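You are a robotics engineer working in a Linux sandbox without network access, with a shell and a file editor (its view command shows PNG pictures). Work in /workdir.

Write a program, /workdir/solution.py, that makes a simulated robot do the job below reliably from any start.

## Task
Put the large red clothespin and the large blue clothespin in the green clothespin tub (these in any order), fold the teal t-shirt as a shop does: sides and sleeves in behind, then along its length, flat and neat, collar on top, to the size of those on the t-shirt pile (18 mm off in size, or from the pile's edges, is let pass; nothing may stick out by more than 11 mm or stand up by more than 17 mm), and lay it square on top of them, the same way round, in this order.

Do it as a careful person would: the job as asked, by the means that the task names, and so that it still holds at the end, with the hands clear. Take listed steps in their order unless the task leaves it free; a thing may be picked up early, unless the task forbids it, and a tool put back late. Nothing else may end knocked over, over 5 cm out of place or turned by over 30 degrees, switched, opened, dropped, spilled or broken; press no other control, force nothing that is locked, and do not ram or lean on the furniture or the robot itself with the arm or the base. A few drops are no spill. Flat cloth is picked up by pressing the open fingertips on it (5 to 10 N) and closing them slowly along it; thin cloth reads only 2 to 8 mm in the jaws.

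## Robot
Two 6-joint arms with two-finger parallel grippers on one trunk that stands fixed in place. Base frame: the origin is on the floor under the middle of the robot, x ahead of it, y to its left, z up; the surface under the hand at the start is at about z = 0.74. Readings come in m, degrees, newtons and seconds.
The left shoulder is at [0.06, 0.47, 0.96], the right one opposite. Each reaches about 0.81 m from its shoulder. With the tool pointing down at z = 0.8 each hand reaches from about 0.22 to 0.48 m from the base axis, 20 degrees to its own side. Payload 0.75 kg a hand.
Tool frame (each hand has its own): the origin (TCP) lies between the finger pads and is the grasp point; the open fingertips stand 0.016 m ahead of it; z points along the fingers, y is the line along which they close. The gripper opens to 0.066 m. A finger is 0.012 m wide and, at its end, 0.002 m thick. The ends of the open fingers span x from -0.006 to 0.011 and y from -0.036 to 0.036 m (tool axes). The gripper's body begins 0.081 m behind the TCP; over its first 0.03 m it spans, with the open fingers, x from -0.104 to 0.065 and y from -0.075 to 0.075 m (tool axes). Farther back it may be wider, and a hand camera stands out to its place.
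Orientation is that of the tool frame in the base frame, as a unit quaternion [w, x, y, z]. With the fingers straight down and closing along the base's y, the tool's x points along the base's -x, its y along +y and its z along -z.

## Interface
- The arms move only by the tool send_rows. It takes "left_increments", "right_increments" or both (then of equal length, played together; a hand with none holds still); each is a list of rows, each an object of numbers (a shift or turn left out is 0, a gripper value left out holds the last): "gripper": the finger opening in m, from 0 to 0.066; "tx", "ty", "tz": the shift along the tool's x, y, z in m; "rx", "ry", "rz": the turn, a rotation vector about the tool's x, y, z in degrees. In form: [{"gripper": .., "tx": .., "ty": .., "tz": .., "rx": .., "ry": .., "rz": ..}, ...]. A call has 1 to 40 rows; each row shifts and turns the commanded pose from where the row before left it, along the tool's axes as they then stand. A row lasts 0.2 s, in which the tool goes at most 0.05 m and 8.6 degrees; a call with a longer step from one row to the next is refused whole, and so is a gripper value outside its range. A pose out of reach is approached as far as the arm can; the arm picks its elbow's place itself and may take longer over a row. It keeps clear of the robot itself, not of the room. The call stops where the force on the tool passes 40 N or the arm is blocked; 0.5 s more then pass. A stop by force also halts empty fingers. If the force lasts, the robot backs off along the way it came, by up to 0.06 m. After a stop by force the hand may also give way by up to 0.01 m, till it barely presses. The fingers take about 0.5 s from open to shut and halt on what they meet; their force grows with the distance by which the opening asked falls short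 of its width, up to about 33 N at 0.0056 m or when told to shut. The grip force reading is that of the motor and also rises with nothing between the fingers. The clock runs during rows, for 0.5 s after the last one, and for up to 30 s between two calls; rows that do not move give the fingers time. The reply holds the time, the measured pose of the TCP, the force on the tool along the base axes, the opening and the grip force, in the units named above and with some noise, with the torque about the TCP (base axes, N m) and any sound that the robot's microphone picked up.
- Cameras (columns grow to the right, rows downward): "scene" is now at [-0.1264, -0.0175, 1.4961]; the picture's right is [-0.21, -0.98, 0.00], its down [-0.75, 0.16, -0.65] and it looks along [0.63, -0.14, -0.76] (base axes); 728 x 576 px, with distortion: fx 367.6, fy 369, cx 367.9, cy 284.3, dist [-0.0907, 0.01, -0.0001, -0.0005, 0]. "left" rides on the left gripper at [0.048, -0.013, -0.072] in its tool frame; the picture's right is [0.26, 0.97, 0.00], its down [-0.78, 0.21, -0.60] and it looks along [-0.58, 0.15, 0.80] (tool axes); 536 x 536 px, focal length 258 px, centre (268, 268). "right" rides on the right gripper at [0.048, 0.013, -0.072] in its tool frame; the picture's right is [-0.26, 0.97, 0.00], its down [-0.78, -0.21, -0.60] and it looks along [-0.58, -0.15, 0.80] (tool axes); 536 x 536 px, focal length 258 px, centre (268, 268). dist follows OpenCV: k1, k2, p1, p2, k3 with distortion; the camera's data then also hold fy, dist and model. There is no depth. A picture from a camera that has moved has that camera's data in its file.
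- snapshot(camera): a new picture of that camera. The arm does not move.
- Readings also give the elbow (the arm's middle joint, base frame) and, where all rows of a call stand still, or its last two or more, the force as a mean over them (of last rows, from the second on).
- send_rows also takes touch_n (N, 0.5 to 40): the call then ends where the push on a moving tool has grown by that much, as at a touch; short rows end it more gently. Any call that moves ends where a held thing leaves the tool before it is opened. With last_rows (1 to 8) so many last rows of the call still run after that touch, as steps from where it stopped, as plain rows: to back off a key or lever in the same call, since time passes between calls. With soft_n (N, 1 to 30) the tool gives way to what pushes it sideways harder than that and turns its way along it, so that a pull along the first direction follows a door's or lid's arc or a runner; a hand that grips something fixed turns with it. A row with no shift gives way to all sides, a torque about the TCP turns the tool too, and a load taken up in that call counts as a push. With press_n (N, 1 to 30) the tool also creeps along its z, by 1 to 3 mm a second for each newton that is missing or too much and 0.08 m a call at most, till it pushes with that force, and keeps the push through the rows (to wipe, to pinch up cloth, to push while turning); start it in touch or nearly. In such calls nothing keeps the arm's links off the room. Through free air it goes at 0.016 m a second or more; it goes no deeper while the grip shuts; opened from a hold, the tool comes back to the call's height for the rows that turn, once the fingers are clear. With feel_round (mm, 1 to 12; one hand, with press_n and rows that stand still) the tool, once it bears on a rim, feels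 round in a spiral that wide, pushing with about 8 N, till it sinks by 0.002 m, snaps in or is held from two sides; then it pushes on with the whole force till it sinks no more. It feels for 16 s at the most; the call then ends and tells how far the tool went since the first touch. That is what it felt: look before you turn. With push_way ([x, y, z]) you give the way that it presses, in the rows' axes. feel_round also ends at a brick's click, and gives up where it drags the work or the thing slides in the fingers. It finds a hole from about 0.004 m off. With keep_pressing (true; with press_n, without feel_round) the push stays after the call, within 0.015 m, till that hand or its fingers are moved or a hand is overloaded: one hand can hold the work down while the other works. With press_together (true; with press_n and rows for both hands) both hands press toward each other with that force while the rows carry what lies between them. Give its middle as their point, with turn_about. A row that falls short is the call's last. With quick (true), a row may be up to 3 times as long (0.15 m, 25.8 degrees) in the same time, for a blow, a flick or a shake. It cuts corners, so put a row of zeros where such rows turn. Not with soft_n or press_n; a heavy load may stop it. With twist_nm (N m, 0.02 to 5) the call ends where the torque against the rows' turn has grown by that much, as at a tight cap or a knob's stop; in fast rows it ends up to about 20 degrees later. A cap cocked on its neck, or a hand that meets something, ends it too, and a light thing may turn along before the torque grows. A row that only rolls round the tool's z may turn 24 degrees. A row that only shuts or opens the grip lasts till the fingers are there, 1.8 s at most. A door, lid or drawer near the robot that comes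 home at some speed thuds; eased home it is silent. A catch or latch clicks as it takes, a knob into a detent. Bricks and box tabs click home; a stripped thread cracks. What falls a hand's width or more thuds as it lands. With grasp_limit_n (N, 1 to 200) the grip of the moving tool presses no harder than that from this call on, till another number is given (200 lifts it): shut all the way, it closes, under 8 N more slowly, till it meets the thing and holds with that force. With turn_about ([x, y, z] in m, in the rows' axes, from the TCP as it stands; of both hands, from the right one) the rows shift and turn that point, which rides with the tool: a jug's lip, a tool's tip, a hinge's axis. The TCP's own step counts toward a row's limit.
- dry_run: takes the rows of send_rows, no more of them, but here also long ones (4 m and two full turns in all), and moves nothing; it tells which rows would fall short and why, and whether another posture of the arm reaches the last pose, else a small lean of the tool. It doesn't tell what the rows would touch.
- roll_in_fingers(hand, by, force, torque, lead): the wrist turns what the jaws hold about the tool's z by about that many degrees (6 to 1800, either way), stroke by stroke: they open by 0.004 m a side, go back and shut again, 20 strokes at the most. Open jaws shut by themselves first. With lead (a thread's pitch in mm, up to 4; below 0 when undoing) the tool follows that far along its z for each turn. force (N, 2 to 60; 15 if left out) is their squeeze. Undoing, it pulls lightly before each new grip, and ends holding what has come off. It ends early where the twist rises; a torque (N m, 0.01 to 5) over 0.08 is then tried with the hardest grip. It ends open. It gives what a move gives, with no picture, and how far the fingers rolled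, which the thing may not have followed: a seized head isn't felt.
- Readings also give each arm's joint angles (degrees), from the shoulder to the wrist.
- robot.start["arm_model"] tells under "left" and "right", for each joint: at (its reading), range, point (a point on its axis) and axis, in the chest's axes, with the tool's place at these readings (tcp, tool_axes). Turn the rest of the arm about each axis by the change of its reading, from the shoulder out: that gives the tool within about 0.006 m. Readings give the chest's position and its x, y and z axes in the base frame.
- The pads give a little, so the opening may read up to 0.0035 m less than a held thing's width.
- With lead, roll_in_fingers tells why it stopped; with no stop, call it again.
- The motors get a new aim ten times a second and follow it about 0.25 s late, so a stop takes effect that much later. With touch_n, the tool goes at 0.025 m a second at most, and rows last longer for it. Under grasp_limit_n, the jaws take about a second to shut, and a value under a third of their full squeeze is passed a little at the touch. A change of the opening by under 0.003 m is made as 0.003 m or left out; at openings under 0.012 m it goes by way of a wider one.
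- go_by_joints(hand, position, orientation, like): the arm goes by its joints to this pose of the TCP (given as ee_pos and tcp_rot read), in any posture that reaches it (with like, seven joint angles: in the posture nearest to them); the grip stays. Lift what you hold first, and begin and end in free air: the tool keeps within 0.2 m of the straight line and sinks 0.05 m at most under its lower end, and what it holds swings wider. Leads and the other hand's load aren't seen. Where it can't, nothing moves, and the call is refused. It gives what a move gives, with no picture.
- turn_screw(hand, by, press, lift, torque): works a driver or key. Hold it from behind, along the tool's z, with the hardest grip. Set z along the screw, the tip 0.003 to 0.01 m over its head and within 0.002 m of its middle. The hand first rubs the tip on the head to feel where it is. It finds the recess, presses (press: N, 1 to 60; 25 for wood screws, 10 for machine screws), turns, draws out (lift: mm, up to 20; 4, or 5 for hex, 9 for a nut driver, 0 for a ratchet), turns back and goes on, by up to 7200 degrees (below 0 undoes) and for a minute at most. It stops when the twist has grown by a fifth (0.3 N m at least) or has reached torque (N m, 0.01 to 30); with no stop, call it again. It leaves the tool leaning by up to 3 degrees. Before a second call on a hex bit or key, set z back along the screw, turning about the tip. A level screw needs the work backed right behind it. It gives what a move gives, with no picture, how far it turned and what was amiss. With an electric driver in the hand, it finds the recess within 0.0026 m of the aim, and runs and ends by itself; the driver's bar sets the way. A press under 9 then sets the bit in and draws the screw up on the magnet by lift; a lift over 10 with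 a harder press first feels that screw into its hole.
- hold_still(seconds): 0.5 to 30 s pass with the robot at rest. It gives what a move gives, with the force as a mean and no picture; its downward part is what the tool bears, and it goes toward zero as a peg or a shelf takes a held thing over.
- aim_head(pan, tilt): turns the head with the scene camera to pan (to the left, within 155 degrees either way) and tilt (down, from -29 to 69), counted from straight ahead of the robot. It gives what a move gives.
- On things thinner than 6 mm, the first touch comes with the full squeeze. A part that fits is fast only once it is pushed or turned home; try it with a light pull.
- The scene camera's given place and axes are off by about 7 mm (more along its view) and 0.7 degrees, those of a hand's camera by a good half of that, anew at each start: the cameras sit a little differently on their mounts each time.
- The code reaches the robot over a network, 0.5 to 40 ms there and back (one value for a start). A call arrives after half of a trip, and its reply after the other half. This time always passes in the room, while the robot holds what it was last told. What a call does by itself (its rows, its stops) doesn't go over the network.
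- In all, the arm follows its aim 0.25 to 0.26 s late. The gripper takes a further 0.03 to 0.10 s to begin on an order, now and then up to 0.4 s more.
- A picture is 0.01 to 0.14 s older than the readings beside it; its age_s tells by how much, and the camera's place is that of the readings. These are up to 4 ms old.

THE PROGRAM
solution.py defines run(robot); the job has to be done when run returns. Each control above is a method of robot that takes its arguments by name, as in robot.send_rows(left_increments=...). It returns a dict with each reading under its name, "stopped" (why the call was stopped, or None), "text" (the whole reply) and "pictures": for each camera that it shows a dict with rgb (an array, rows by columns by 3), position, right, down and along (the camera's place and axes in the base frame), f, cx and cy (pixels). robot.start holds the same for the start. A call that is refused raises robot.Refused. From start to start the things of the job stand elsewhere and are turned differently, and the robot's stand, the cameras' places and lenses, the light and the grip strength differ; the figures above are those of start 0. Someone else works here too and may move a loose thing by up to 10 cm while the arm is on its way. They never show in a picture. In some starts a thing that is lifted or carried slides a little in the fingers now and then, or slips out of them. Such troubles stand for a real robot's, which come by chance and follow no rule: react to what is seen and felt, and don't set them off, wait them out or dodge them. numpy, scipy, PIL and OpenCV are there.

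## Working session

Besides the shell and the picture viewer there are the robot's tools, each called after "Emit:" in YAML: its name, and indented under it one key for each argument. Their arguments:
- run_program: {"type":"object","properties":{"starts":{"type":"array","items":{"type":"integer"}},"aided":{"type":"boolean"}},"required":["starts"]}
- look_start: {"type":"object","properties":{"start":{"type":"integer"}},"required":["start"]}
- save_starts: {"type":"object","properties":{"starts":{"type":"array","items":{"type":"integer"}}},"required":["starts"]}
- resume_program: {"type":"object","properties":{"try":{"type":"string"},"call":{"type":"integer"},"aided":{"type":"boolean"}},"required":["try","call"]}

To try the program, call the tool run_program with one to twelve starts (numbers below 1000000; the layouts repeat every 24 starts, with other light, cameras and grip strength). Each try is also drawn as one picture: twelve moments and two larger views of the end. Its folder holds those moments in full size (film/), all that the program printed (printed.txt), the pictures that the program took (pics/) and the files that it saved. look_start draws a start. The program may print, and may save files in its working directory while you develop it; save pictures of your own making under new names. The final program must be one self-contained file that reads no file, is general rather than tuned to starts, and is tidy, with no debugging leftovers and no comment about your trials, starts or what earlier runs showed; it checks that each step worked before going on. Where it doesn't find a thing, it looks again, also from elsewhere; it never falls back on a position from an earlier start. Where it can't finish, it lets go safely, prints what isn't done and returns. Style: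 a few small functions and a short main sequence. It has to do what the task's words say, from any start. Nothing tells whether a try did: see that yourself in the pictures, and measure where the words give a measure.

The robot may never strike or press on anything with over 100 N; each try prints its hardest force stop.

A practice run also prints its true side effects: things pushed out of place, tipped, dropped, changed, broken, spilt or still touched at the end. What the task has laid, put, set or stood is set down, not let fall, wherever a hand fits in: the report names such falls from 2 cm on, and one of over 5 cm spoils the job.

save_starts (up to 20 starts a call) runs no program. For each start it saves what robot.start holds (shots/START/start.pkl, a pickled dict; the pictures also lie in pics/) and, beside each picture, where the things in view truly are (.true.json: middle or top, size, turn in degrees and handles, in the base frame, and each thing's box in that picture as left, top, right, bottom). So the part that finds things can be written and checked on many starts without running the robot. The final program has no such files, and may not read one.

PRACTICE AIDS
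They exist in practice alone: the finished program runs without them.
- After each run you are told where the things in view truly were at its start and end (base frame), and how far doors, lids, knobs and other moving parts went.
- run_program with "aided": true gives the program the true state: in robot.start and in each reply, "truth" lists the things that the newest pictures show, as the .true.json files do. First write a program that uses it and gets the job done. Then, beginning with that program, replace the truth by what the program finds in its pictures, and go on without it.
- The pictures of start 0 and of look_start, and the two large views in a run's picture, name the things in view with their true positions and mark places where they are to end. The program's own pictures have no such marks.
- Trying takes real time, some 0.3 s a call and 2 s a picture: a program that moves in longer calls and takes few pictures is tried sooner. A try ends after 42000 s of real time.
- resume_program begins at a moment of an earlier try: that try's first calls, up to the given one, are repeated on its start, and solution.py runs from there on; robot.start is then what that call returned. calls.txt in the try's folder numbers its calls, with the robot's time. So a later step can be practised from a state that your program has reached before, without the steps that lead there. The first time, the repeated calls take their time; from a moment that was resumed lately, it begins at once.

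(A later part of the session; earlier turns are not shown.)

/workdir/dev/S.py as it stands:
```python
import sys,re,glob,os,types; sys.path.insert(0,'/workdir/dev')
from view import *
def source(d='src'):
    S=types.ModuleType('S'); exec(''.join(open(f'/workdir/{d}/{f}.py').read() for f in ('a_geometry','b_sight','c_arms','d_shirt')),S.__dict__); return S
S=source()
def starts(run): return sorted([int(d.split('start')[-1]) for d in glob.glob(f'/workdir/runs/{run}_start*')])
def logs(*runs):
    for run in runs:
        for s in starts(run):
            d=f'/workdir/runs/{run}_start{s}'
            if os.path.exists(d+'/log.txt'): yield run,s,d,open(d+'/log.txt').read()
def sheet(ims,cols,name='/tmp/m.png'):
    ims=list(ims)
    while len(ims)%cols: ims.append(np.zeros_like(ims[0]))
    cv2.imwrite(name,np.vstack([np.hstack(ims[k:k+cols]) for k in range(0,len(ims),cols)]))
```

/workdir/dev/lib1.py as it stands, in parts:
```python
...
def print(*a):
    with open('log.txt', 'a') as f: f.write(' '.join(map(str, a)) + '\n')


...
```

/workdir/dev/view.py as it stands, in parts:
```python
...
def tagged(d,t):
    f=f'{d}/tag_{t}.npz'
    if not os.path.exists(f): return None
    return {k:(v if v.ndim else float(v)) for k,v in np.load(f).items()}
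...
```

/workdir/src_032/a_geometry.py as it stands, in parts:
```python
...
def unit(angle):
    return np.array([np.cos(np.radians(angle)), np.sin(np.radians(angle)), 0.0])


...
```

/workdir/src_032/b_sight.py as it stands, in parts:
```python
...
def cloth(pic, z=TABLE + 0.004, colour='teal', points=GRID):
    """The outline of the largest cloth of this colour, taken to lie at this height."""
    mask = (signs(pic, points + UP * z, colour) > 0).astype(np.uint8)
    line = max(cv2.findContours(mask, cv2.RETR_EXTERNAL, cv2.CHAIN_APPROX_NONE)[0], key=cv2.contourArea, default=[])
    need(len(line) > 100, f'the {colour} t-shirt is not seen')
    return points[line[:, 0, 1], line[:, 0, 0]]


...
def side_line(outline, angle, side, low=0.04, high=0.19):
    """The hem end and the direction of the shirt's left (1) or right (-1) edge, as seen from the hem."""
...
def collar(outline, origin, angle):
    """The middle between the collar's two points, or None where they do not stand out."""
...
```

View /tmp/m.png

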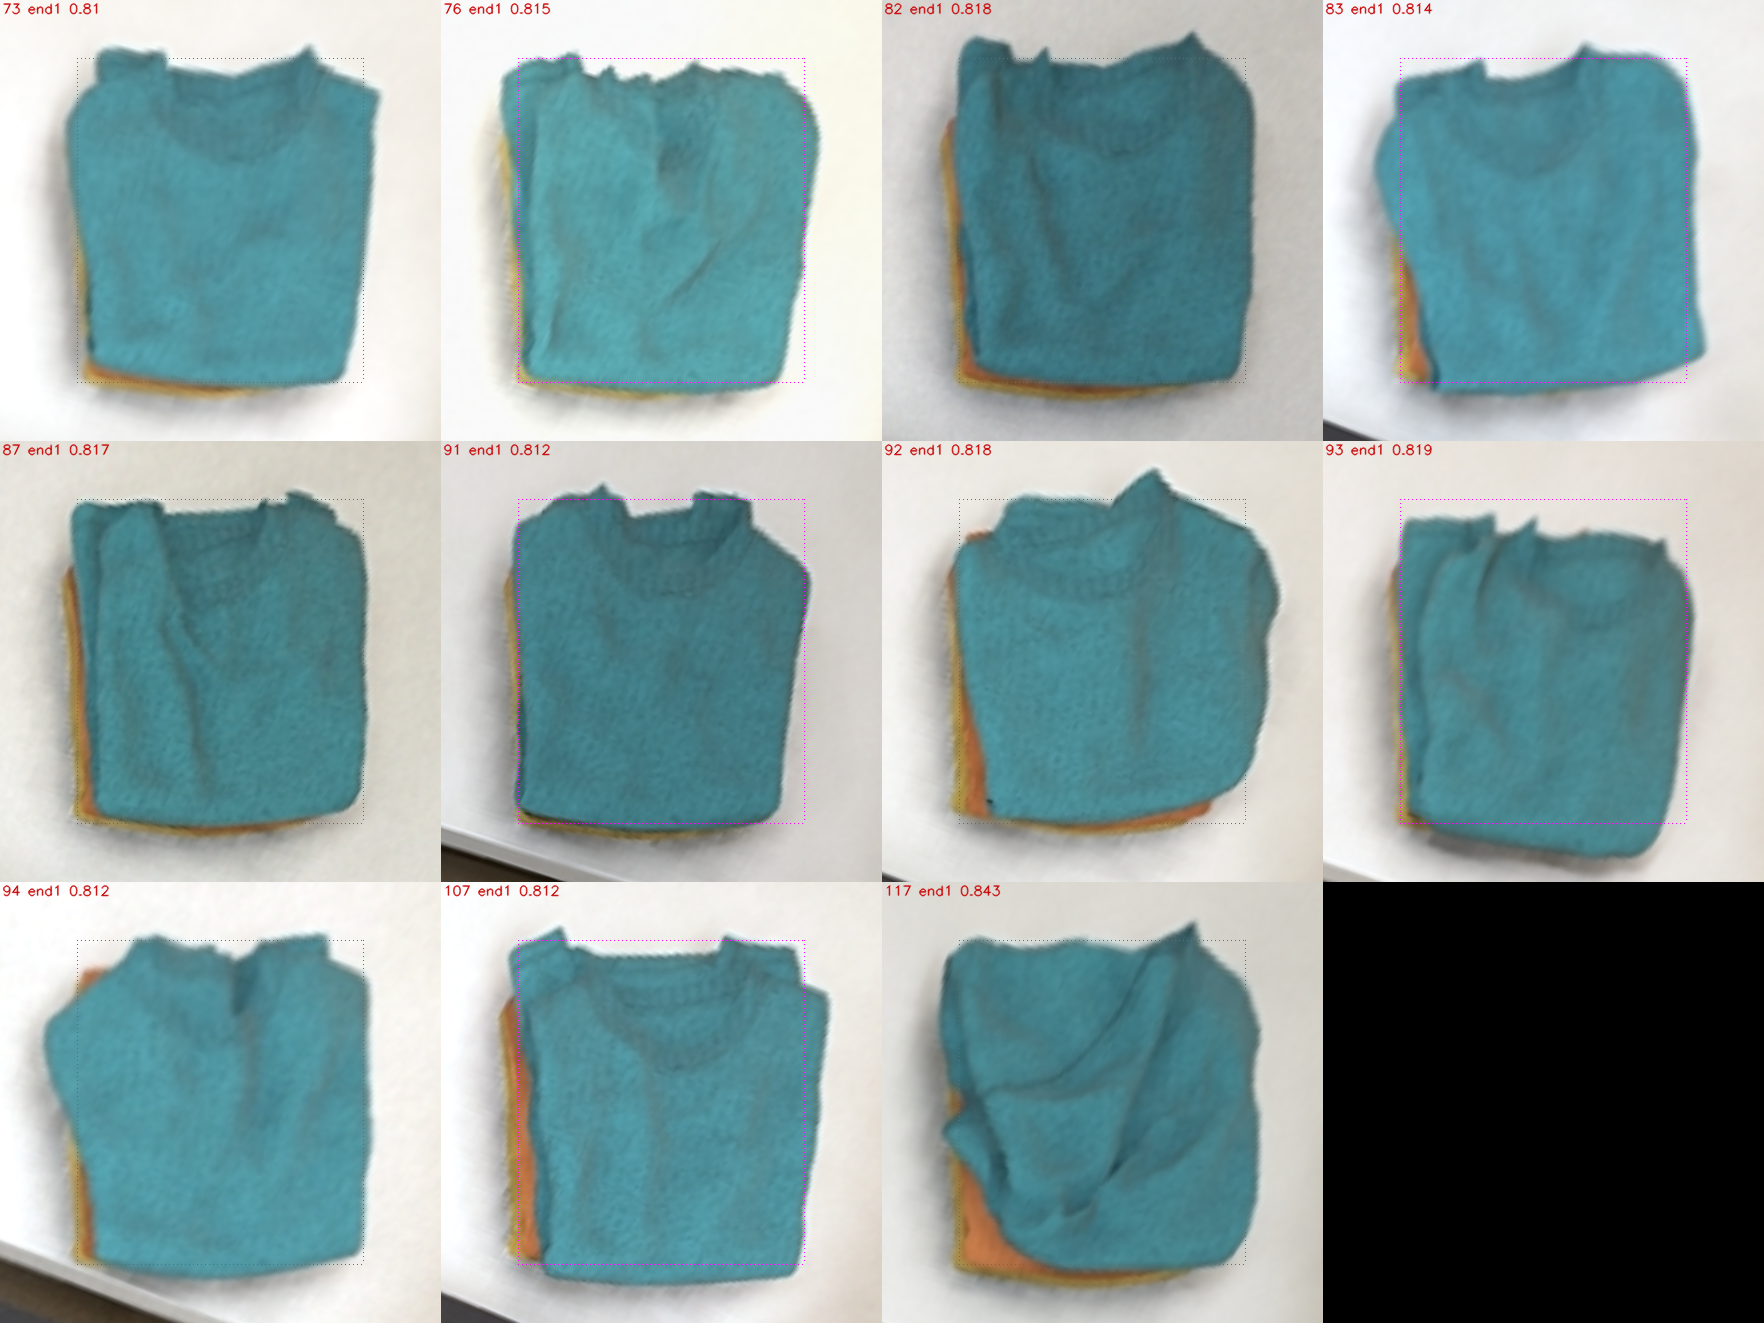

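```bash
cd /workdir; for s in 73 76 82 83 87 91 92 93 94 107 117; do echo == $s; grep 'DRAPE\|edges drape' runs/032_start$s/log.txt | sed "s/'roll.*wider': 0.018,//"; done; COLS=5 RES=0.0009 python3 dev/pk.py 032 83,94,87,107 drapeevenly0,drapeevenly1,drapeevenly2,drapeevenly3,end0
```

```text
== 73
DRAPE 0 {'asides': {'left': 0.052, 'right': -0.045}, 'outs': {'left': 26.0, 'right': 38.178},  'skew': -0.006} [[0.408, -0.222, 0.0], 14.931]
   edges drape_evenly [[-108, 108], [-109, 111], [-109, 111]]
DRAPE 1 {'asides': {'left': 0.052, 'right': -0.045}, 'outs': {'left': 26.0, 'right': 38.178},  'skew': -0.005} [[0.408, -0.223, 0.0], 14.931]
   edges drape_evenly [[-109, 112], [-109, 113], [-109, 113]]
== 76
DRAPE 0 {'asides': {'left': 0.051, 'right': -0.05}, 'outs': {'left': 26.0, 'right': 38.222},  'skew': -0.006} [[0.4, -0.23, 0.0], 18.435]
   edges drape_evenly [[-113, 108], [-115, 114], [-108, 116]]
== 82
DRAPE 0 {'asides': {'left': 0.053, 'right': -0.046}, 'outs': {'left': 26.0, 'right': 38.004},  'skew': -0.006} [[0.394, -0.233, 0.0], 15.524]
   edges drape_evenly [[-112, 98], [-112, 97], [-111, 97]]
DRAPE 1 {'asides': {'left': 0.053, 'right': -0.046}, 'outs': {'left': 26.0, 'right': 38.004},  'skew': -0.013} [[0.394, -0.23, 0.0], 15.524]
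   edges drape_evenly [[-109, 111], [-109, 113], [-109, 112]]
== 83
DRAPE 0 {'asides': {'left': 0.052, 'right': -0.048}, 'outs': {'left': 23.0, 'right': 44.0},  'skew': -0.006} [[0.392, -0.229, 0.0], 20.433]
   edges drape_evenly [[-80, 140], [-78, 136], [-78, 122]]
DRAPE 1 {'asides': {'left': 0.052, 'right': -0.048}, 'outs': {'left': 23.0, 'right': 44.0},  'skew': 0.012} [[0.394, -0.236, 0.0], 20.433]
   edges drape_evenly [[-97, 132], [-96, 129], [-96, 118]]
DRAPE 2 {'asides': {'left': 0.052, 'right': -0.048}, 'outs': {'left': 23.0, 'right': 44.0},  'skew': 0.012} [[0.397, -0.242, 0.0], 20.433]
   edges drape_evenly [[-105, 125], [-105, 121], [-103, 115]]
DRAPE 3 {'asides': {'left': 0.052, 'right': -0.048}, 'outs': {'left': 23.0, 'right': 44.0},  'skew': 0.012} [[0.398, -0.245, 0.0], 20.433]
   edges drape_evenly [[-108, 126], [-108, 121], [-106, 112]]
== 87
DRAPE 0 {'asides': {'left': 0.052, 'right': -0.051}, 'outs': {'left': 23.0, 'right': 38.748},  'skew': -0.006} [[0.409, -0.218, 0.0], 16.699]
   edges drape_evenly [[-91, 117], [-91, 121], [-90, 122]]
DRAPE 1 {'asides': {'left': 0.052, 'right': -0.051}, 'outs': {'left': 23.0, 'right': 38.748},  'skew': 0.009} [[0.411, -0.223, 0.0], 16.699]
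   edges drape_evenly [[-106, 102], [-106, 105], [-102, 107]]
== 91
DRAPE 0 {'asides': {'left': 0.054, 'right': -0.055}, 'outs': {'left': 11.0, 'right': 50.089},  'skew': -0.006} [[0.402, -0.207, 0.0], 17.418]
   edges drape_evenly [[-101, 19], [-104, 106], [-102, 108]]
DRAPE 1 {'asides': {'left': 0.054, 'right': -0.055}, 'outs': {'left': 11.0, 'right': 50.089},  'skew': -0.004} [[0.402, -0.207, 0.0], 17.418]
   edges drape_evenly [[-104, 21], [-105, 102], [-97, 104]]
== 92
DRAPE 0 {'asides': {'left': 0.05, 'right': -0.049}, 'outs': {'left': 20.0, 'right': 44.0},  'skew': -0.006} [[0.409, -0.239, 0.0], 20.323]
   edges drape_evenly [[-118, 100], [-119, 107], [-116, 110]]
== 93
DRAPE 0 {'asides': {'left': 0.058, 'right': -0.047}, 'outs': {'left': 6.839, 'right': 45.569},  'skew': -0.006} [[0.48, -0.207, 0.0], 18.778]
   edges drape_evenly [[-113, 119], [-116, 122], [-116, 119]]
== 94
DRAPE 0 {'asides': {'left': 0.049, 'right': -0.051}, 'outs': {'left': 20.0, 'right': 38.0},  'skew': -0.006} [[0.389, -0.231, 0.0], 20.556]
   edges drape_evenly [[-89, 110], [-81, 115], [-80, 111]]
DRAPE 1 {'asides': {'left': 0.049, 'right': -0.051}, 'outs': {'left': 20.0, 'right': 38.0},  'skew': 0.007} [[0.391, -0.235, 0.0], 20.556]
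   edges drape_evenly [[-97, 103], [-97, 105], [-96, 105]]
DRAPE 2 {'asides': {'left': 0.049, 'right': -0.051}, 'outs': {'left': 20.0, 'right': 38.0},  'skew': 0.011} [[0.391, -0.236, 0.0], 20.556]
   edges drape_evenly [[-97, 109], [-97, 111], [-95, 99]]
DRAPE 3 {'asides': {'left': 0.049, 'right': -0.051}, 'outs': {'left': 20.0, 'right': 38.0},  'skew': 0.012} [[0.392, -0.238, 0.0], 20.556]
   edges drape_evenly [[-102, 121], [-104, 121], [-102, 99]]
== 107
DRAPE 0 {'asides': {'left': 0.05, 'right': -0.05}, 'outs': {'left': 29.0, 'right': 38.0},  'skew': -0.006} [[0.386, -0.235, 0.0], 22.62]
   edges drape_evenly [[-95, 125], [-95, 128], [-95, 131]]
DRAPE 1 {'asides': {'left': 0.05, 'right': -0.05}, 'outs': {'left': 29.0, 'right': 38.0},  'skew': 0.012} [[0.389, -0.24, 0.0], 22.62]
   edges drape_evenly [[-114, 103], [-116, 105], [-113, 111]]
== 117
DRAPE 0 {'asides': {'left': 0.056, 'right': -0.049}, 'outs': {'left': 6.324, 'right': 49.17},  'skew': -0.006} [[0.489, -0.231, 0.0], 17.418]
   edges drape_evenly [[-98, 153], [-102, 141], [-105, 131]]
DRAPE 1 {'asides': {'left': 0.056, 'right': -0.049}, 'outs': {'left': 6.324, 'right': 49.17},  'skew': 0.012} [[0.491, -0.239, 0.0], 17.418]
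   edges drape_evenly [[-107, 131], [-109, 131], [-103, 125]]
DRAPE 2 {'asides': {'left': 0.056, 'right': -0.049}, 'outs': {'left': 6.324, 'right': 49.17},  'skew': 0.012} [[0.492, -0.243, 0.0], 17.418]
   edges drape_evenly [[-113, 117], [-111, 117], [-105, 114]]
```

View /tmp/m.png

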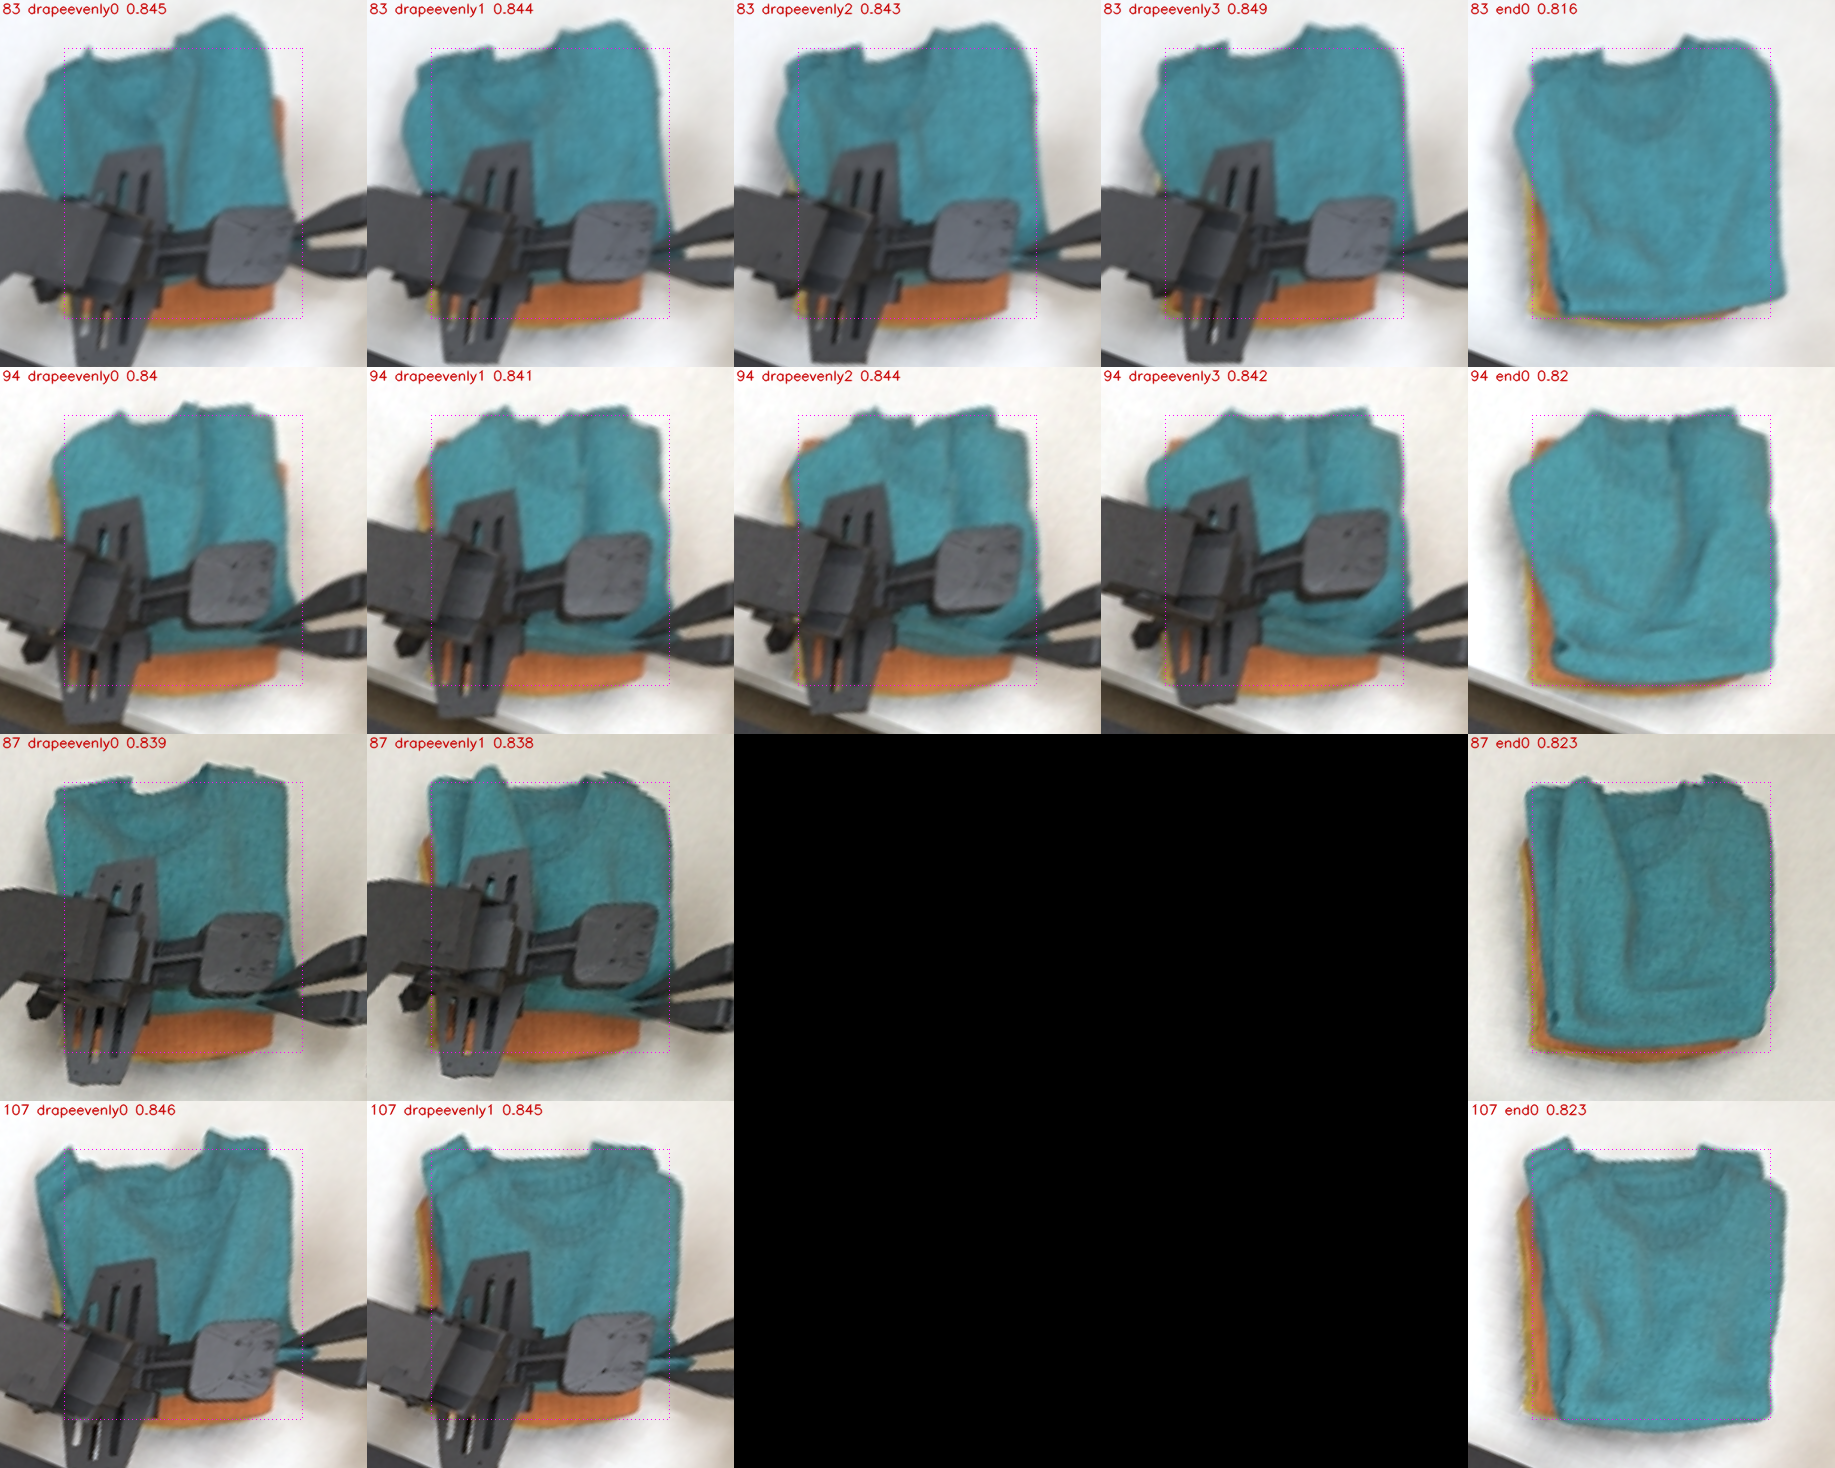

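```bash
cd /workdir; cat > /tmp/s12.py <<'E'
import sys; sys.path.insert(0,'/workdir/dev')
from S import *
for run,s,d,L in logs(*sys.argv[1:]):
    if 'DRAPE 0' not in L: continue
    i=L.index('>> take_middle'); j=L.index('DRAPE 0'); T=L[i:j]
    T=T[T.rindex('snap left takemiddleL'):]
    ta=[round(float(x)*1000) for x in re.findall(r'tips_aside (\S+)',T)]
    W={h:[round(float(x)*1e3,1) for x in re.findall(rf' {h} \[.*w=(\S+)',T) if float(x)<0.02] for h in 'lr'}
    A=eval(re.search(r'DRAPE 0 (\{.*\}) \[',L)[1]); c,yaw=eval(re.search(r'DRAPE 0 \{.*\} (\[.*)',L)[1])
    m=re.search(r'snap scene drapeevenly0 own=(\[\[.*?\]\]) neck=(\[.*?\])',L); P=eval(re.search(r'PILE drapeevenly0 (.*)',L)[1]); c0=np.array(P['orange'][0]); a=P['orange'][1]+90
    F=lambda p:np.round((np.array(p)-c0)@np.c_[S.unit(a),S.unit(a+90)]*1000).astype(int)
    own,neck=F(eval(m[1])),F(eval(m[2]))
    e=np.array(eval(re.search(r'edges drape_evenly (.*)',L)[1]))
    print(run,s,s%24,'ta',ta,'L',W['l'][:-1],'R',W['r'][:-1],'outs',[round(x) for x in A['outs'].values()],'| edges',e.min(),e.max(),'aside',(e.min()+e.max())//2,'neck',neck,'hem',own[0],own[1],'S',own[2][1],own[3][1],'sciss',neck[1]-(own[0][1]+own[1][1])//2)
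E
python3 /tmp/s12.py 031 032
```

```text
031 48 0 ta [11, -4] L [10.1, 7.0] R [4.8, 18.8, 6.2] outs [20, 38] | edges -105 121 aside 8 neck [109   4] hem [134  59] [125 -36] S 19 -28 sciss -7
031 52 4 ta [13, -12] L [7.8, 6.8] R [7.8, 4.0] outs [23, 48] | edges -118 108 aside -5 neck [99 14] hem [127  65] [117 -66] S -9 -34 sciss 15
031 54 6 ta [-7, 7] L [5.9, 4.6] R [7.0, 5.9] outs [26, 41] | edges -98 98 aside 0 neck [118   1] hem [131  38] [134 -22] S 11 -13 sciss -7
031 55 7 ta [-3, 6] L [6.5, 6.1] R [6.1, 5.8] outs [17, 41] | edges -92 121 aside 14 neck [112 -10] hem [119  58] [137 -26] S 13 -7 sciss -26
031 59 11 ta [13, -6] L [5.9, 5.6] R [4.2, 9.5, 5.3] outs [23, 47] | edges -82 120 aside 19 neck [81 16] hem [112  71] [137 -26] S 46 -15 sciss -6
031 60 12 ta [7, -2] L [6.8, 6.5] R [6.5, 5.7] outs [23, 38] | edges -84 107 aside 11 neck [96 28] hem [123  55] [90 -1] S 20 -38 sciss 1
031 61 13 ta [6, -16] L [8.4, 7.3] R [5.9, 5.7] outs [17, 42] | edges -97 126 aside 14 neck [103  45] hem [116  52] [115  -7] S 8 -13 sciss 23
031 65 17 ta [-8, 13] L [7.4, 6.2] R [5.9, 5.9] outs [23, 39] | edges -98 122 aside 12 neck [128  22] hem [137  31] [123 -23] S 19 -36 sciss 18
031 68 20 ta [8, -5] L [6.3, 5.5] R [4.0, 11.8, 6.5] outs [17, 44] | edges -106 110 aside 2 neck [104   3] hem [128  51] [134 -31] S 17 -24 sciss -7
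031 69 21 ta [4, 2] L [7.0, 6.4] R [2.6, 3.2, 6.7, 3.8] outs [4, 40] | edges -125 155 aside 15 neck [109 -10] hem [111 120] [115 -80] S -95 30 sciss -30
031 70 22 ta [10, -11] L [5.4, 6.0, 5.1] R [5.4, 7.2, 6.6] outs [17, 38] | edges -93 127 aside 17 neck [109  12] hem [100  69] [118  -8] S 17 1 sciss -18
031 71 23 ta [8, -3] L [8.6, 7.4] R [6.7, 6.5] outs [23, 38] | edges -96 117 aside 10 neck [100  29] hem [123  97] [114 -24] S 40 -51 sciss -7
032 73 1 ta [-3, 8] L [6.6, 6.2] R [6.6, 6.4] outs [26, 38] | edges -109 111 aside 1 neck [122   2] hem [135  57] [119 -19] S 22 -22 sciss -17
032 76 4 ta [15, -16] L [9.9, 6.2] R [5.7, 4.1] outs [26, 38] | edges -115 116 aside 0 neck [91 28] hem [120  74] [113 -51] S -4 -26 sciss 17
032 82 10 ta [0, 8] L [7.7, 6.5] R [6.6, 6.2] outs [26, 38] | edges -112 98 aside -7 neck [117  -4] hem [141  46] [114 -18] S 7 -13 sciss -18
032 83 11 ta [11, -3] L [8.4, 7.2] R [8.4, 5.2] outs [23, 44] | edges -80 140 aside 30 neck [113  40] hem [109  78] [132 -12] S 19 -8 sciss 7
032 87 15 ta [15, -10] L [8.6, 6.6] R [6.6, 5.9] outs [23, 39] | edges -91 122 aside 15 neck [107  34] hem [120  60] [134 -31] S 24 -20 sciss 20
032 91 19 ta [8, -4] L [6.3, 5.4] R [3.3, 6.3, 6.0] outs [11, 50] | edges -104 108 aside 2 neck [103   3] hem [106  32] [121 -32] S 21 -33 sciss 3
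032 92 20 ta [8, -6] L [6.3, 5.9] R [7.7, 3.1] outs [20, 44] | edges -119 110 aside -5 neck [118  29] hem [128   1] [137 -51] S -100 6 sciss 54
032 93 21 ta [7, 0] L [7.3, 6.7] R [7.5, 6.8] outs [7, 46] | edges -116 122 aside 3 neck [118 -17] hem [122  76] [122 -10] S 0 12 sciss -50
032 94 22 ta [8, -13] L [3.8, 6.3, 5.9] R [6.3, 5.3] outs [20, 38] | edges -89 115 aside 13 neck [105  13] hem [111  37] [121 -18] S 20 14 sciss 4
032 107 11 ta [10, -8] L [8.8, 7.3] R [4.9, 7.0, 6.5] outs [29, 38] | edges -95 131 aside 18 neck [85 13] hem [115 104] [129 -28] S 48 -32 sciss -25
032 117 21 ta [6, -4] L [2.4, 7.4, 3.0] R [5.8, 4.9] outs [6, 49] | edges -105 153 aside 24 neck [118   3] hem [108 106] [118 -19] S 9 50 sciss -40
```

```bash
cd /workdir; ls dev; COLS=4 python3 dev/view.py 032 73,87,82 @side1,@above10,@above11,@above12 0.22 0.7 -0.15 0.33 0.001
```

```text
S.py
b.sh
cam.py
chain.py
crop.py
e.py
e014.py
e015.py
e016.py
e017.py
e018.py
e019.py
ed.py
fake.py
hooks.py
lay.py
lib0.py
lib1.py
lib2.py
lib3.py
lib4.py
mk.py
mont.py
pk.py
t.py
trailview.py
true.py
truthof.py
view.py
x.py
x025.py
x026.py
x027.py
x028.py
x029.py
x030.py
x031.py
x032.py
```

View /tmp/m.png

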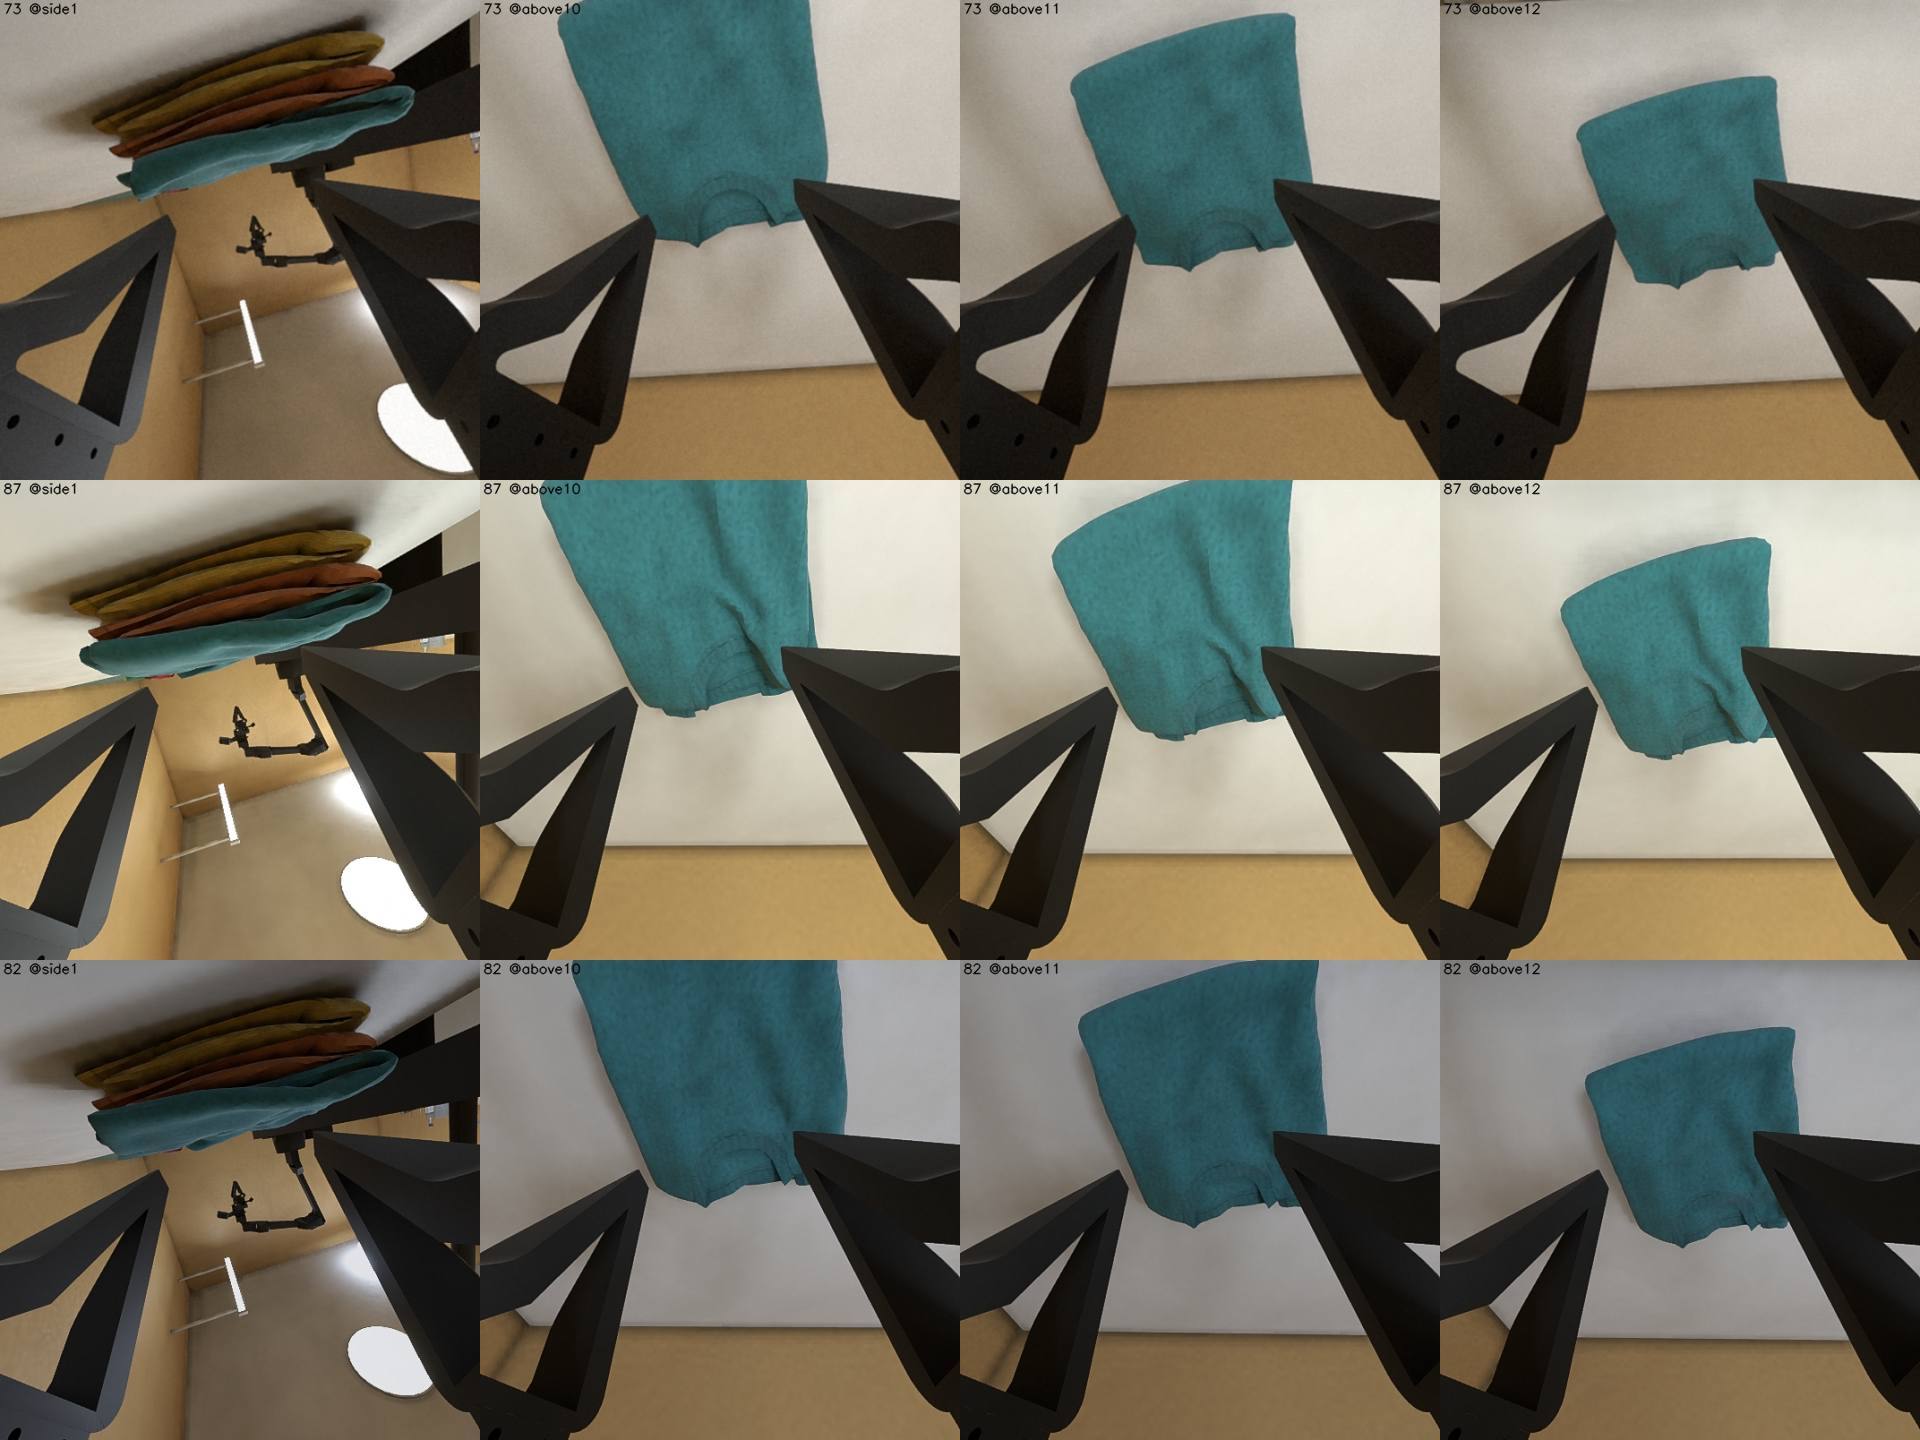

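```bash
cd /workdir; cat > /tmp/s13.py <<'E'
import sys; sys.path.insert(0,'/workdir/dev')
from S import *
R=[]
for run,s,d,L in logs(*sys.argv[1:]):
    p=tagged(d,'foldontopile0')
    if p is None or 'drapeevenly0' not in L: continue
    o=S.cloth(p,S.TABLE+0.008)
    corners, angles = zip(*(S.side_line(o, S.STRIP_ANGLE, side, 0.08, 0.36) for side in (1, -1)))
    origin, a = np.mean(corners, 0), np.mean(angles)
    m=re.search(r'snap scene foldontopile0 own=(\[\[.*?\]\]) neck=(\[.*?\])',L)
    n=S.collar(o,origin,a)
    F=lambda p:np.round((np.array(p)-origin)@np.c_[S.unit(a),S.unit(a+90)]*1000).astype(int)
    own,neck=F(eval(m[1])),F(eval(m[2]))
    m=re.search(r'snap scene drapeevenly0 own=(\[\[.*?\]\]) neck=(\[.*?\])',L); P=eval(re.search(r'PILE drapeevenly0 (.*)',L)[1]); c0=np.array(P['orange'][0]); b=P['orange'][1]+90
    G=lambda p:np.round((np.array(p)-c0)@np.c_[S.unit(b),S.unit(b+90)]*1000).astype(int)
    own1,neck1=G(eval(m[1])),G(eval(m[2]))
    m=re.search(r'snap scene end1 own=(\[\[.*?\]\]) neck=(\[.*?\])',L); own2,neck2=G(eval(m[1])),G(eval(m[2]))
    print(run,s,s%24,'H2 H1 S1 S2',own.tolist(),'neck',neck,'seen',n is not None and F(n),'| d0',own1[:,1],neck1[1],'| end',own2[:,1],neck2[1])
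    if s%24!=21: R.append(np.r_[own[:,1],neck[1],own1[:,1],neck1[1],own2[:,1],neck2[1]])
print(np.mean(R,0).round(),np.std(R,0).round())
E
python3 /tmp/s13.py 029 030 031 032
```

```text
029 6 6 H2 H1 S1 S2 [[-7, 38], [-7, -47], [335, -23], [375, -67]] neck [465  -6] seen [472  -2] | d0 [ 75 -61   5 -33] -19 | end [ 80 -70  -4 -25] -26
029 26 2 H2 H1 S1 S2 [[0, 36], [8, -26], [356, 53], [370, -65]] neck [480  10] seen [489   8] | d0 [ 72 -29  -7 -47] 3 | end [ 75 -35 -20 -43] -6
029 31 7 H2 H1 S1 S2 [[-12, 42], [-2, -48], [350, 53], [368, -70]] neck [467  -4] seen [474   0] | d0 [ 73 -51  10 -12] 0 | end [ 84 -38   4 -10] 2
029 32 8 H2 H1 S1 S2 [[0, 48], [6, -29], [361, 67], [378, -69]] neck [478   3] seen [486   1] | d0 [ 70  -5   5 -21] 9 | end [ 70 -34 -16 -29] -8
029 33 9 H2 H1 S1 S2 [[6, 34], [6, -36], [360, 54], [388, -33]] neck [472   8] seen [484   6] | d0 [ 42 -22   7 -16] 3 | end [ 29 -38   2 -14] -5
029 35 11 H2 H1 S1 S2 [[1, 40], [19, -38], [356, 37], [383, -70]] neck [477  13] seen [486  10] | d0 [ 46 -41  12 -37] 30 | end [ 46 -50   8 -41] 38
029 36 12 H2 H1 S1 S2 [[2, 40], [19, -50], [360, 54], [381, -69]] neck [477   6] seen [485   2] | d0 [ 38 -28   9 -14] -11 | end [ 64 -38  14  -9] 2
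029 41 17 H2 H1 S1 S2 [[-6, 42], [0, -33], [365, 44], [372, -61]] neck [471   9] seen [481   8] | d0 [ 69 -44  -4 -14] -4 | end [ 76 -47   0  -7] -9
029 42 18 H2 H1 S1 S2 [[-4, 44], [11, -31], [343, 46], [370, -67]] neck [472   7] seen [480   7] | d0 [ 73 -12 -32 -39] 19 | end [ 57 -41 -67 -42] -13
029 44 20 H2 H1 S1 S2 [[0, 55], [7, -86], [348, -6], [369, -60]] neck [460  -1] seen [479   0] | d0 [ 34 -57 -19 -29] 0 | end [ 24 -61 -22 -35] 2
029 45 21 H2 H1 S1 S2 [[-5, 35], [11, -30], [365, 1], [370, -69]] neck [470   2] seen [482   3] | d0 [ 79 -59 -85 -25] 12 | end [ 82 -62 -96 -21] 19
029 46 22 H2 H1 S1 S2 [[2, 44], [7, -59], [358, 72], [392, -65]] neck [472  -4] seen [480  -7] | d0 [ 60 -51  34 -27] 6 | end [ 59 -78   8 -35] -4
030 4 4 H2 H1 S1 S2 [[-12, 49], [16, -22], [371, 49], [369, -72]] neck [474  15] seen [481   9] | d0 [ 70 -36 -13 -16] 34 | end [ 79 -36 -11  -6] 34
030 6 6 H2 H1 S1 S2 [[18, 3], [43, 11], [333, 40], [386, -52]] neck [483  13] seen False | d0 [ 14  -4  12 -44] 4 | end [  6 -13  -4 -43] -5
030 7 7 H2 H1 S1 S2 [[-7, 31], [16, -18], [371, 47], [376, -70]] neck [475  16] seen [487  15] | d0 [ 74 -58 -19 -22] 7 | end [ 74 -64 -21 -26] 4
030 13 13 H2 H1 S1 S2 [[-2, 30], [14, -19], [368, 51], [371, -68]] neck [475  10] seen [484  10] | d0 [ 64 -37 -25  10] 20 | end [ 62 -43 -30   5] 13
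030 17 17 H2 H1 S1 S2 [[-8, 61], [4, -15], [365, 60], [378, -58]] neck [468   4] seen [478   3] | d0 [ 54  -8  19 -16] 20 | end [ 53 -18  10 -26] 4
030 20 20 H2 H1 S1 S2 [[0, 41], [10, -16], [378, 63], [381, -70]] neck [470   2] seen [485   3] | d0 [ 70 -70 -91 -33] 28 | end [  67  -84 -102  -41] 16
030 22 22 H2 H1 S1 S2 [[8, 29], [10, -34], [370, 64], [394, -63]] neck [473   6] seen [481   6] | d0 [ 93 -56   7  -6] 11 | end [ 68 -70  -4 -10] 8
030 35 11 H2 H1 S1 S2 [[10, 49], [23, -17], [380, 67], [386, -57]] neck [478  -1] seen [486   0] | d0 [ 54 -41  39 -21] 26 | end [ 44 -70  23 -31] 9
030 44 20 H2 H1 S1 S2 [[-6, 34], [11, -6], [357, 57], [371, -71]] neck [472   9] seen [488   9] | d0 [ 33 -74 -28 -35] 14 | end [ 21 -87 -43 -42] 19
030 45 21 H2 H1 S1 S2 [[10, 41], [9, -14], [339, 55], [387, -63]] neck [472   8] seen [482   7] | d0 [ 52 -79 -85 -37] 25 | end [  67 -108  -89  -21] 42
030 46 22 H2 H1 S1 S2 [[-1, 33], [20, -10], [392, 69], [375, -71]] neck [479  12] seen [487   9] | d0 [ 75 -38  33 -18] 42 | end [ 60 -44  16 -32] 24
031 48 0 H2 H1 S1 S2 [[-5, 43], [12, -10], [372, 54], [374, -64]] neck [466   7] seen [480   7] | d0 [ 59 -36  19 -28] 4 | end [ 46 -52   8 -35] -5
031 52 4 H2 H1 S1 S2 [[-7, 42], [6, -11], [359, 65], [376, -51]] neck [471  -2] seen [479  -1] | d0 [ 65 -66  -9 -34] 14 | end [ 75 -66 -10 -35] 11
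031 54 6 H2 H1 S1 S2 [[2, 46], [10, -2], [375, 68], [380, -66]] neck [478   6] seen [487   3] | d0 [ 38 -22  11 -13] 1 | end [ 39 -44   9 -22] -5
031 55 7 H2 H1 S1 S2 [[4, 51], [-4, -21], [325, 59], [390, -42]] neck [454 -26] seen [469 -11] | d0 [ 58 -26  13  -7] -10 | end [ 49 -45  -1 -23] -29
031 59 11 H2 H1 S1 S2 [[-1, 41], [21, -14], [378, 49], [379, -65]] neck [476   8] seen [478   5] | d0 [ 71 -26  46 -15] 16 | end [ 63 -51  19 -40] 13
031 60 12 H2 H1 S1 S2 [[6, 49], [10, -26], [378, 71], [385, -71]] neck [475  11] seen [482   5] | d0 [ 55  -1  20 -38] 28 | end [ 36 -17   5 -43] 15
031 61 13 H2 H1 S1 S2 [[-8, 34], [9, -28], [373, 49], [374, -69]] neck [470  19] seen [476  14] | d0 [ 52  -7   8 -13] 45 | end [ 44 -27  -5 -21] 30
031 65 17 H2 H1 S1 S2 [[-6, 34], [7, -22], [375, 58], [377, -70]] neck [473  12] seen [484  10] | d0 [ 31 -23  19 -36] 22 | end [ 29 -47   4 -39] 9
031 68 20 H2 H1 S1 S2 [[-10, 43], [2, -35], [348, 48], [367, -76]] neck [462   9] seen [479   8] | d0 [ 51 -31  17 -24] 3 | end [ 58 -46   9 -36] -9
031 69 21 H2 H1 S1 S2 [[6, 76], [6, -18], [364, 76], [401, -4]] neck [468   3] seen [478   1] | d0 [120 -80 -95  30] -10 | end [ 123 -100 -111   25] -20
031 70 22 H2 H1 S1 S2 [[14, 41], [11, -14], [363, 64], [372, -63]] neck [475   0] seen [479   0] | d0 [69 -8 17  1] 12 | end [ 55 -21  -3  -8] -8
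031 71 23 H2 H1 S1 S2 [[-7, 58], [12, -10], [380, 64], [371, -67]] neck [472  15] seen [482  10] | d0 [ 97 -24  40 -51] 29 | end [ 82 -37  30 -63] 15
032 73 1 H2 H1 S1 S2 [[-3, 43], [20, -1], [361, 53], [374, -64]] neck [473   4] seen [483   2] | d0 [ 57 -19  22 -22] 2 | end [ 52 -25  16 -17] -4
032 76 4 H2 H1 S1 S2 [[-3, 54], [15, -15], [382, 66], [372, -62]] neck [479  15] seen [489   9] | d0 [ 74 -51  -4 -26] 28 | end [ 75 -51  -6 -23] 29
032 82 10 H2 H1 S1 S2 [[0, 56], [14, -2], [382, 63], [378, -59]] neck [476  13] seen [491  10] | d0 [ 46 -18   7 -13] -4 | end [ 70 -24  16 -14] -6
032 83 11 H2 H1 S1 S2 [[13, 37], [19, -11], [367, 55], [380, -62]] neck [484  -1] seen [490  -1] | d0 [ 78 -12  19  -8] 40 | end [ 57 -38 -25 -28] 22
032 87 15 H2 H1 S1 S2 [[-2, 44], [11, -17], [377, 58], [371, -64]] neck [470  12] seen [480  10] | d0 [ 60 -31  24 -20] 34 | end [ 50 -60   3 -35] 20
032 91 19 H2 H1 S1 S2 [[-1, 48], [-1, -27], [368, 64], [381, -73]] neck [469   9] seen [479   4] | d0 [ 32 -32  21 -33] 3 | end [ 25 -34  16 -36] 1
032 92 20 H2 H1 S1 S2 [[-9, 31], [7, -22], [359, 60], [367, -66]] neck [465   6] seen [482   6] | d0 [   1  -51 -100    6] 29 | end [  -2  -70 -113    5] 20
032 93 21 H2 H1 S1 S2 [[2, 67], [3, -1], [373, 63], [379, -54]] neck [468  -2] seen [474  -2] | d0 [ 76 -10   0  12] -17 | end [ 58 -27 -16   1] -37
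032 94 22 H2 H1 S1 S2 [[8, 38], [15, -12], [362, 65], [387, -66]] neck [483   0] seen [492  -1] | d0 [ 37 -18  20  14] 13 | end [  3 -44  -1 -12] 9
032 107 11 H2 H1 S1 S2 [[1, 45], [9, -17], [362, 69], [379, -68]] neck [470   5] seen [480   3] | d0 [104 -28  48 -32] 13 | end [ 79 -57  30 -48] -8
032 117 21 H2 H1 S1 S2 [[-2, 45], [14, -9], [359, 63], [384, -61]] neck [479   6] seen [489  10] | d0 [106 -19   9  50] 3 | end [106 -39  -3 100] -10
[ 41. -23.  54. -64.   6.  58. -33.   5. -22.  14.  53. -47.  -6. -27.
   5.] [10. 17. 18.  8.  8. 21. 19. 30. 15. 15. 22. 18. 30. 15. 15.]
```

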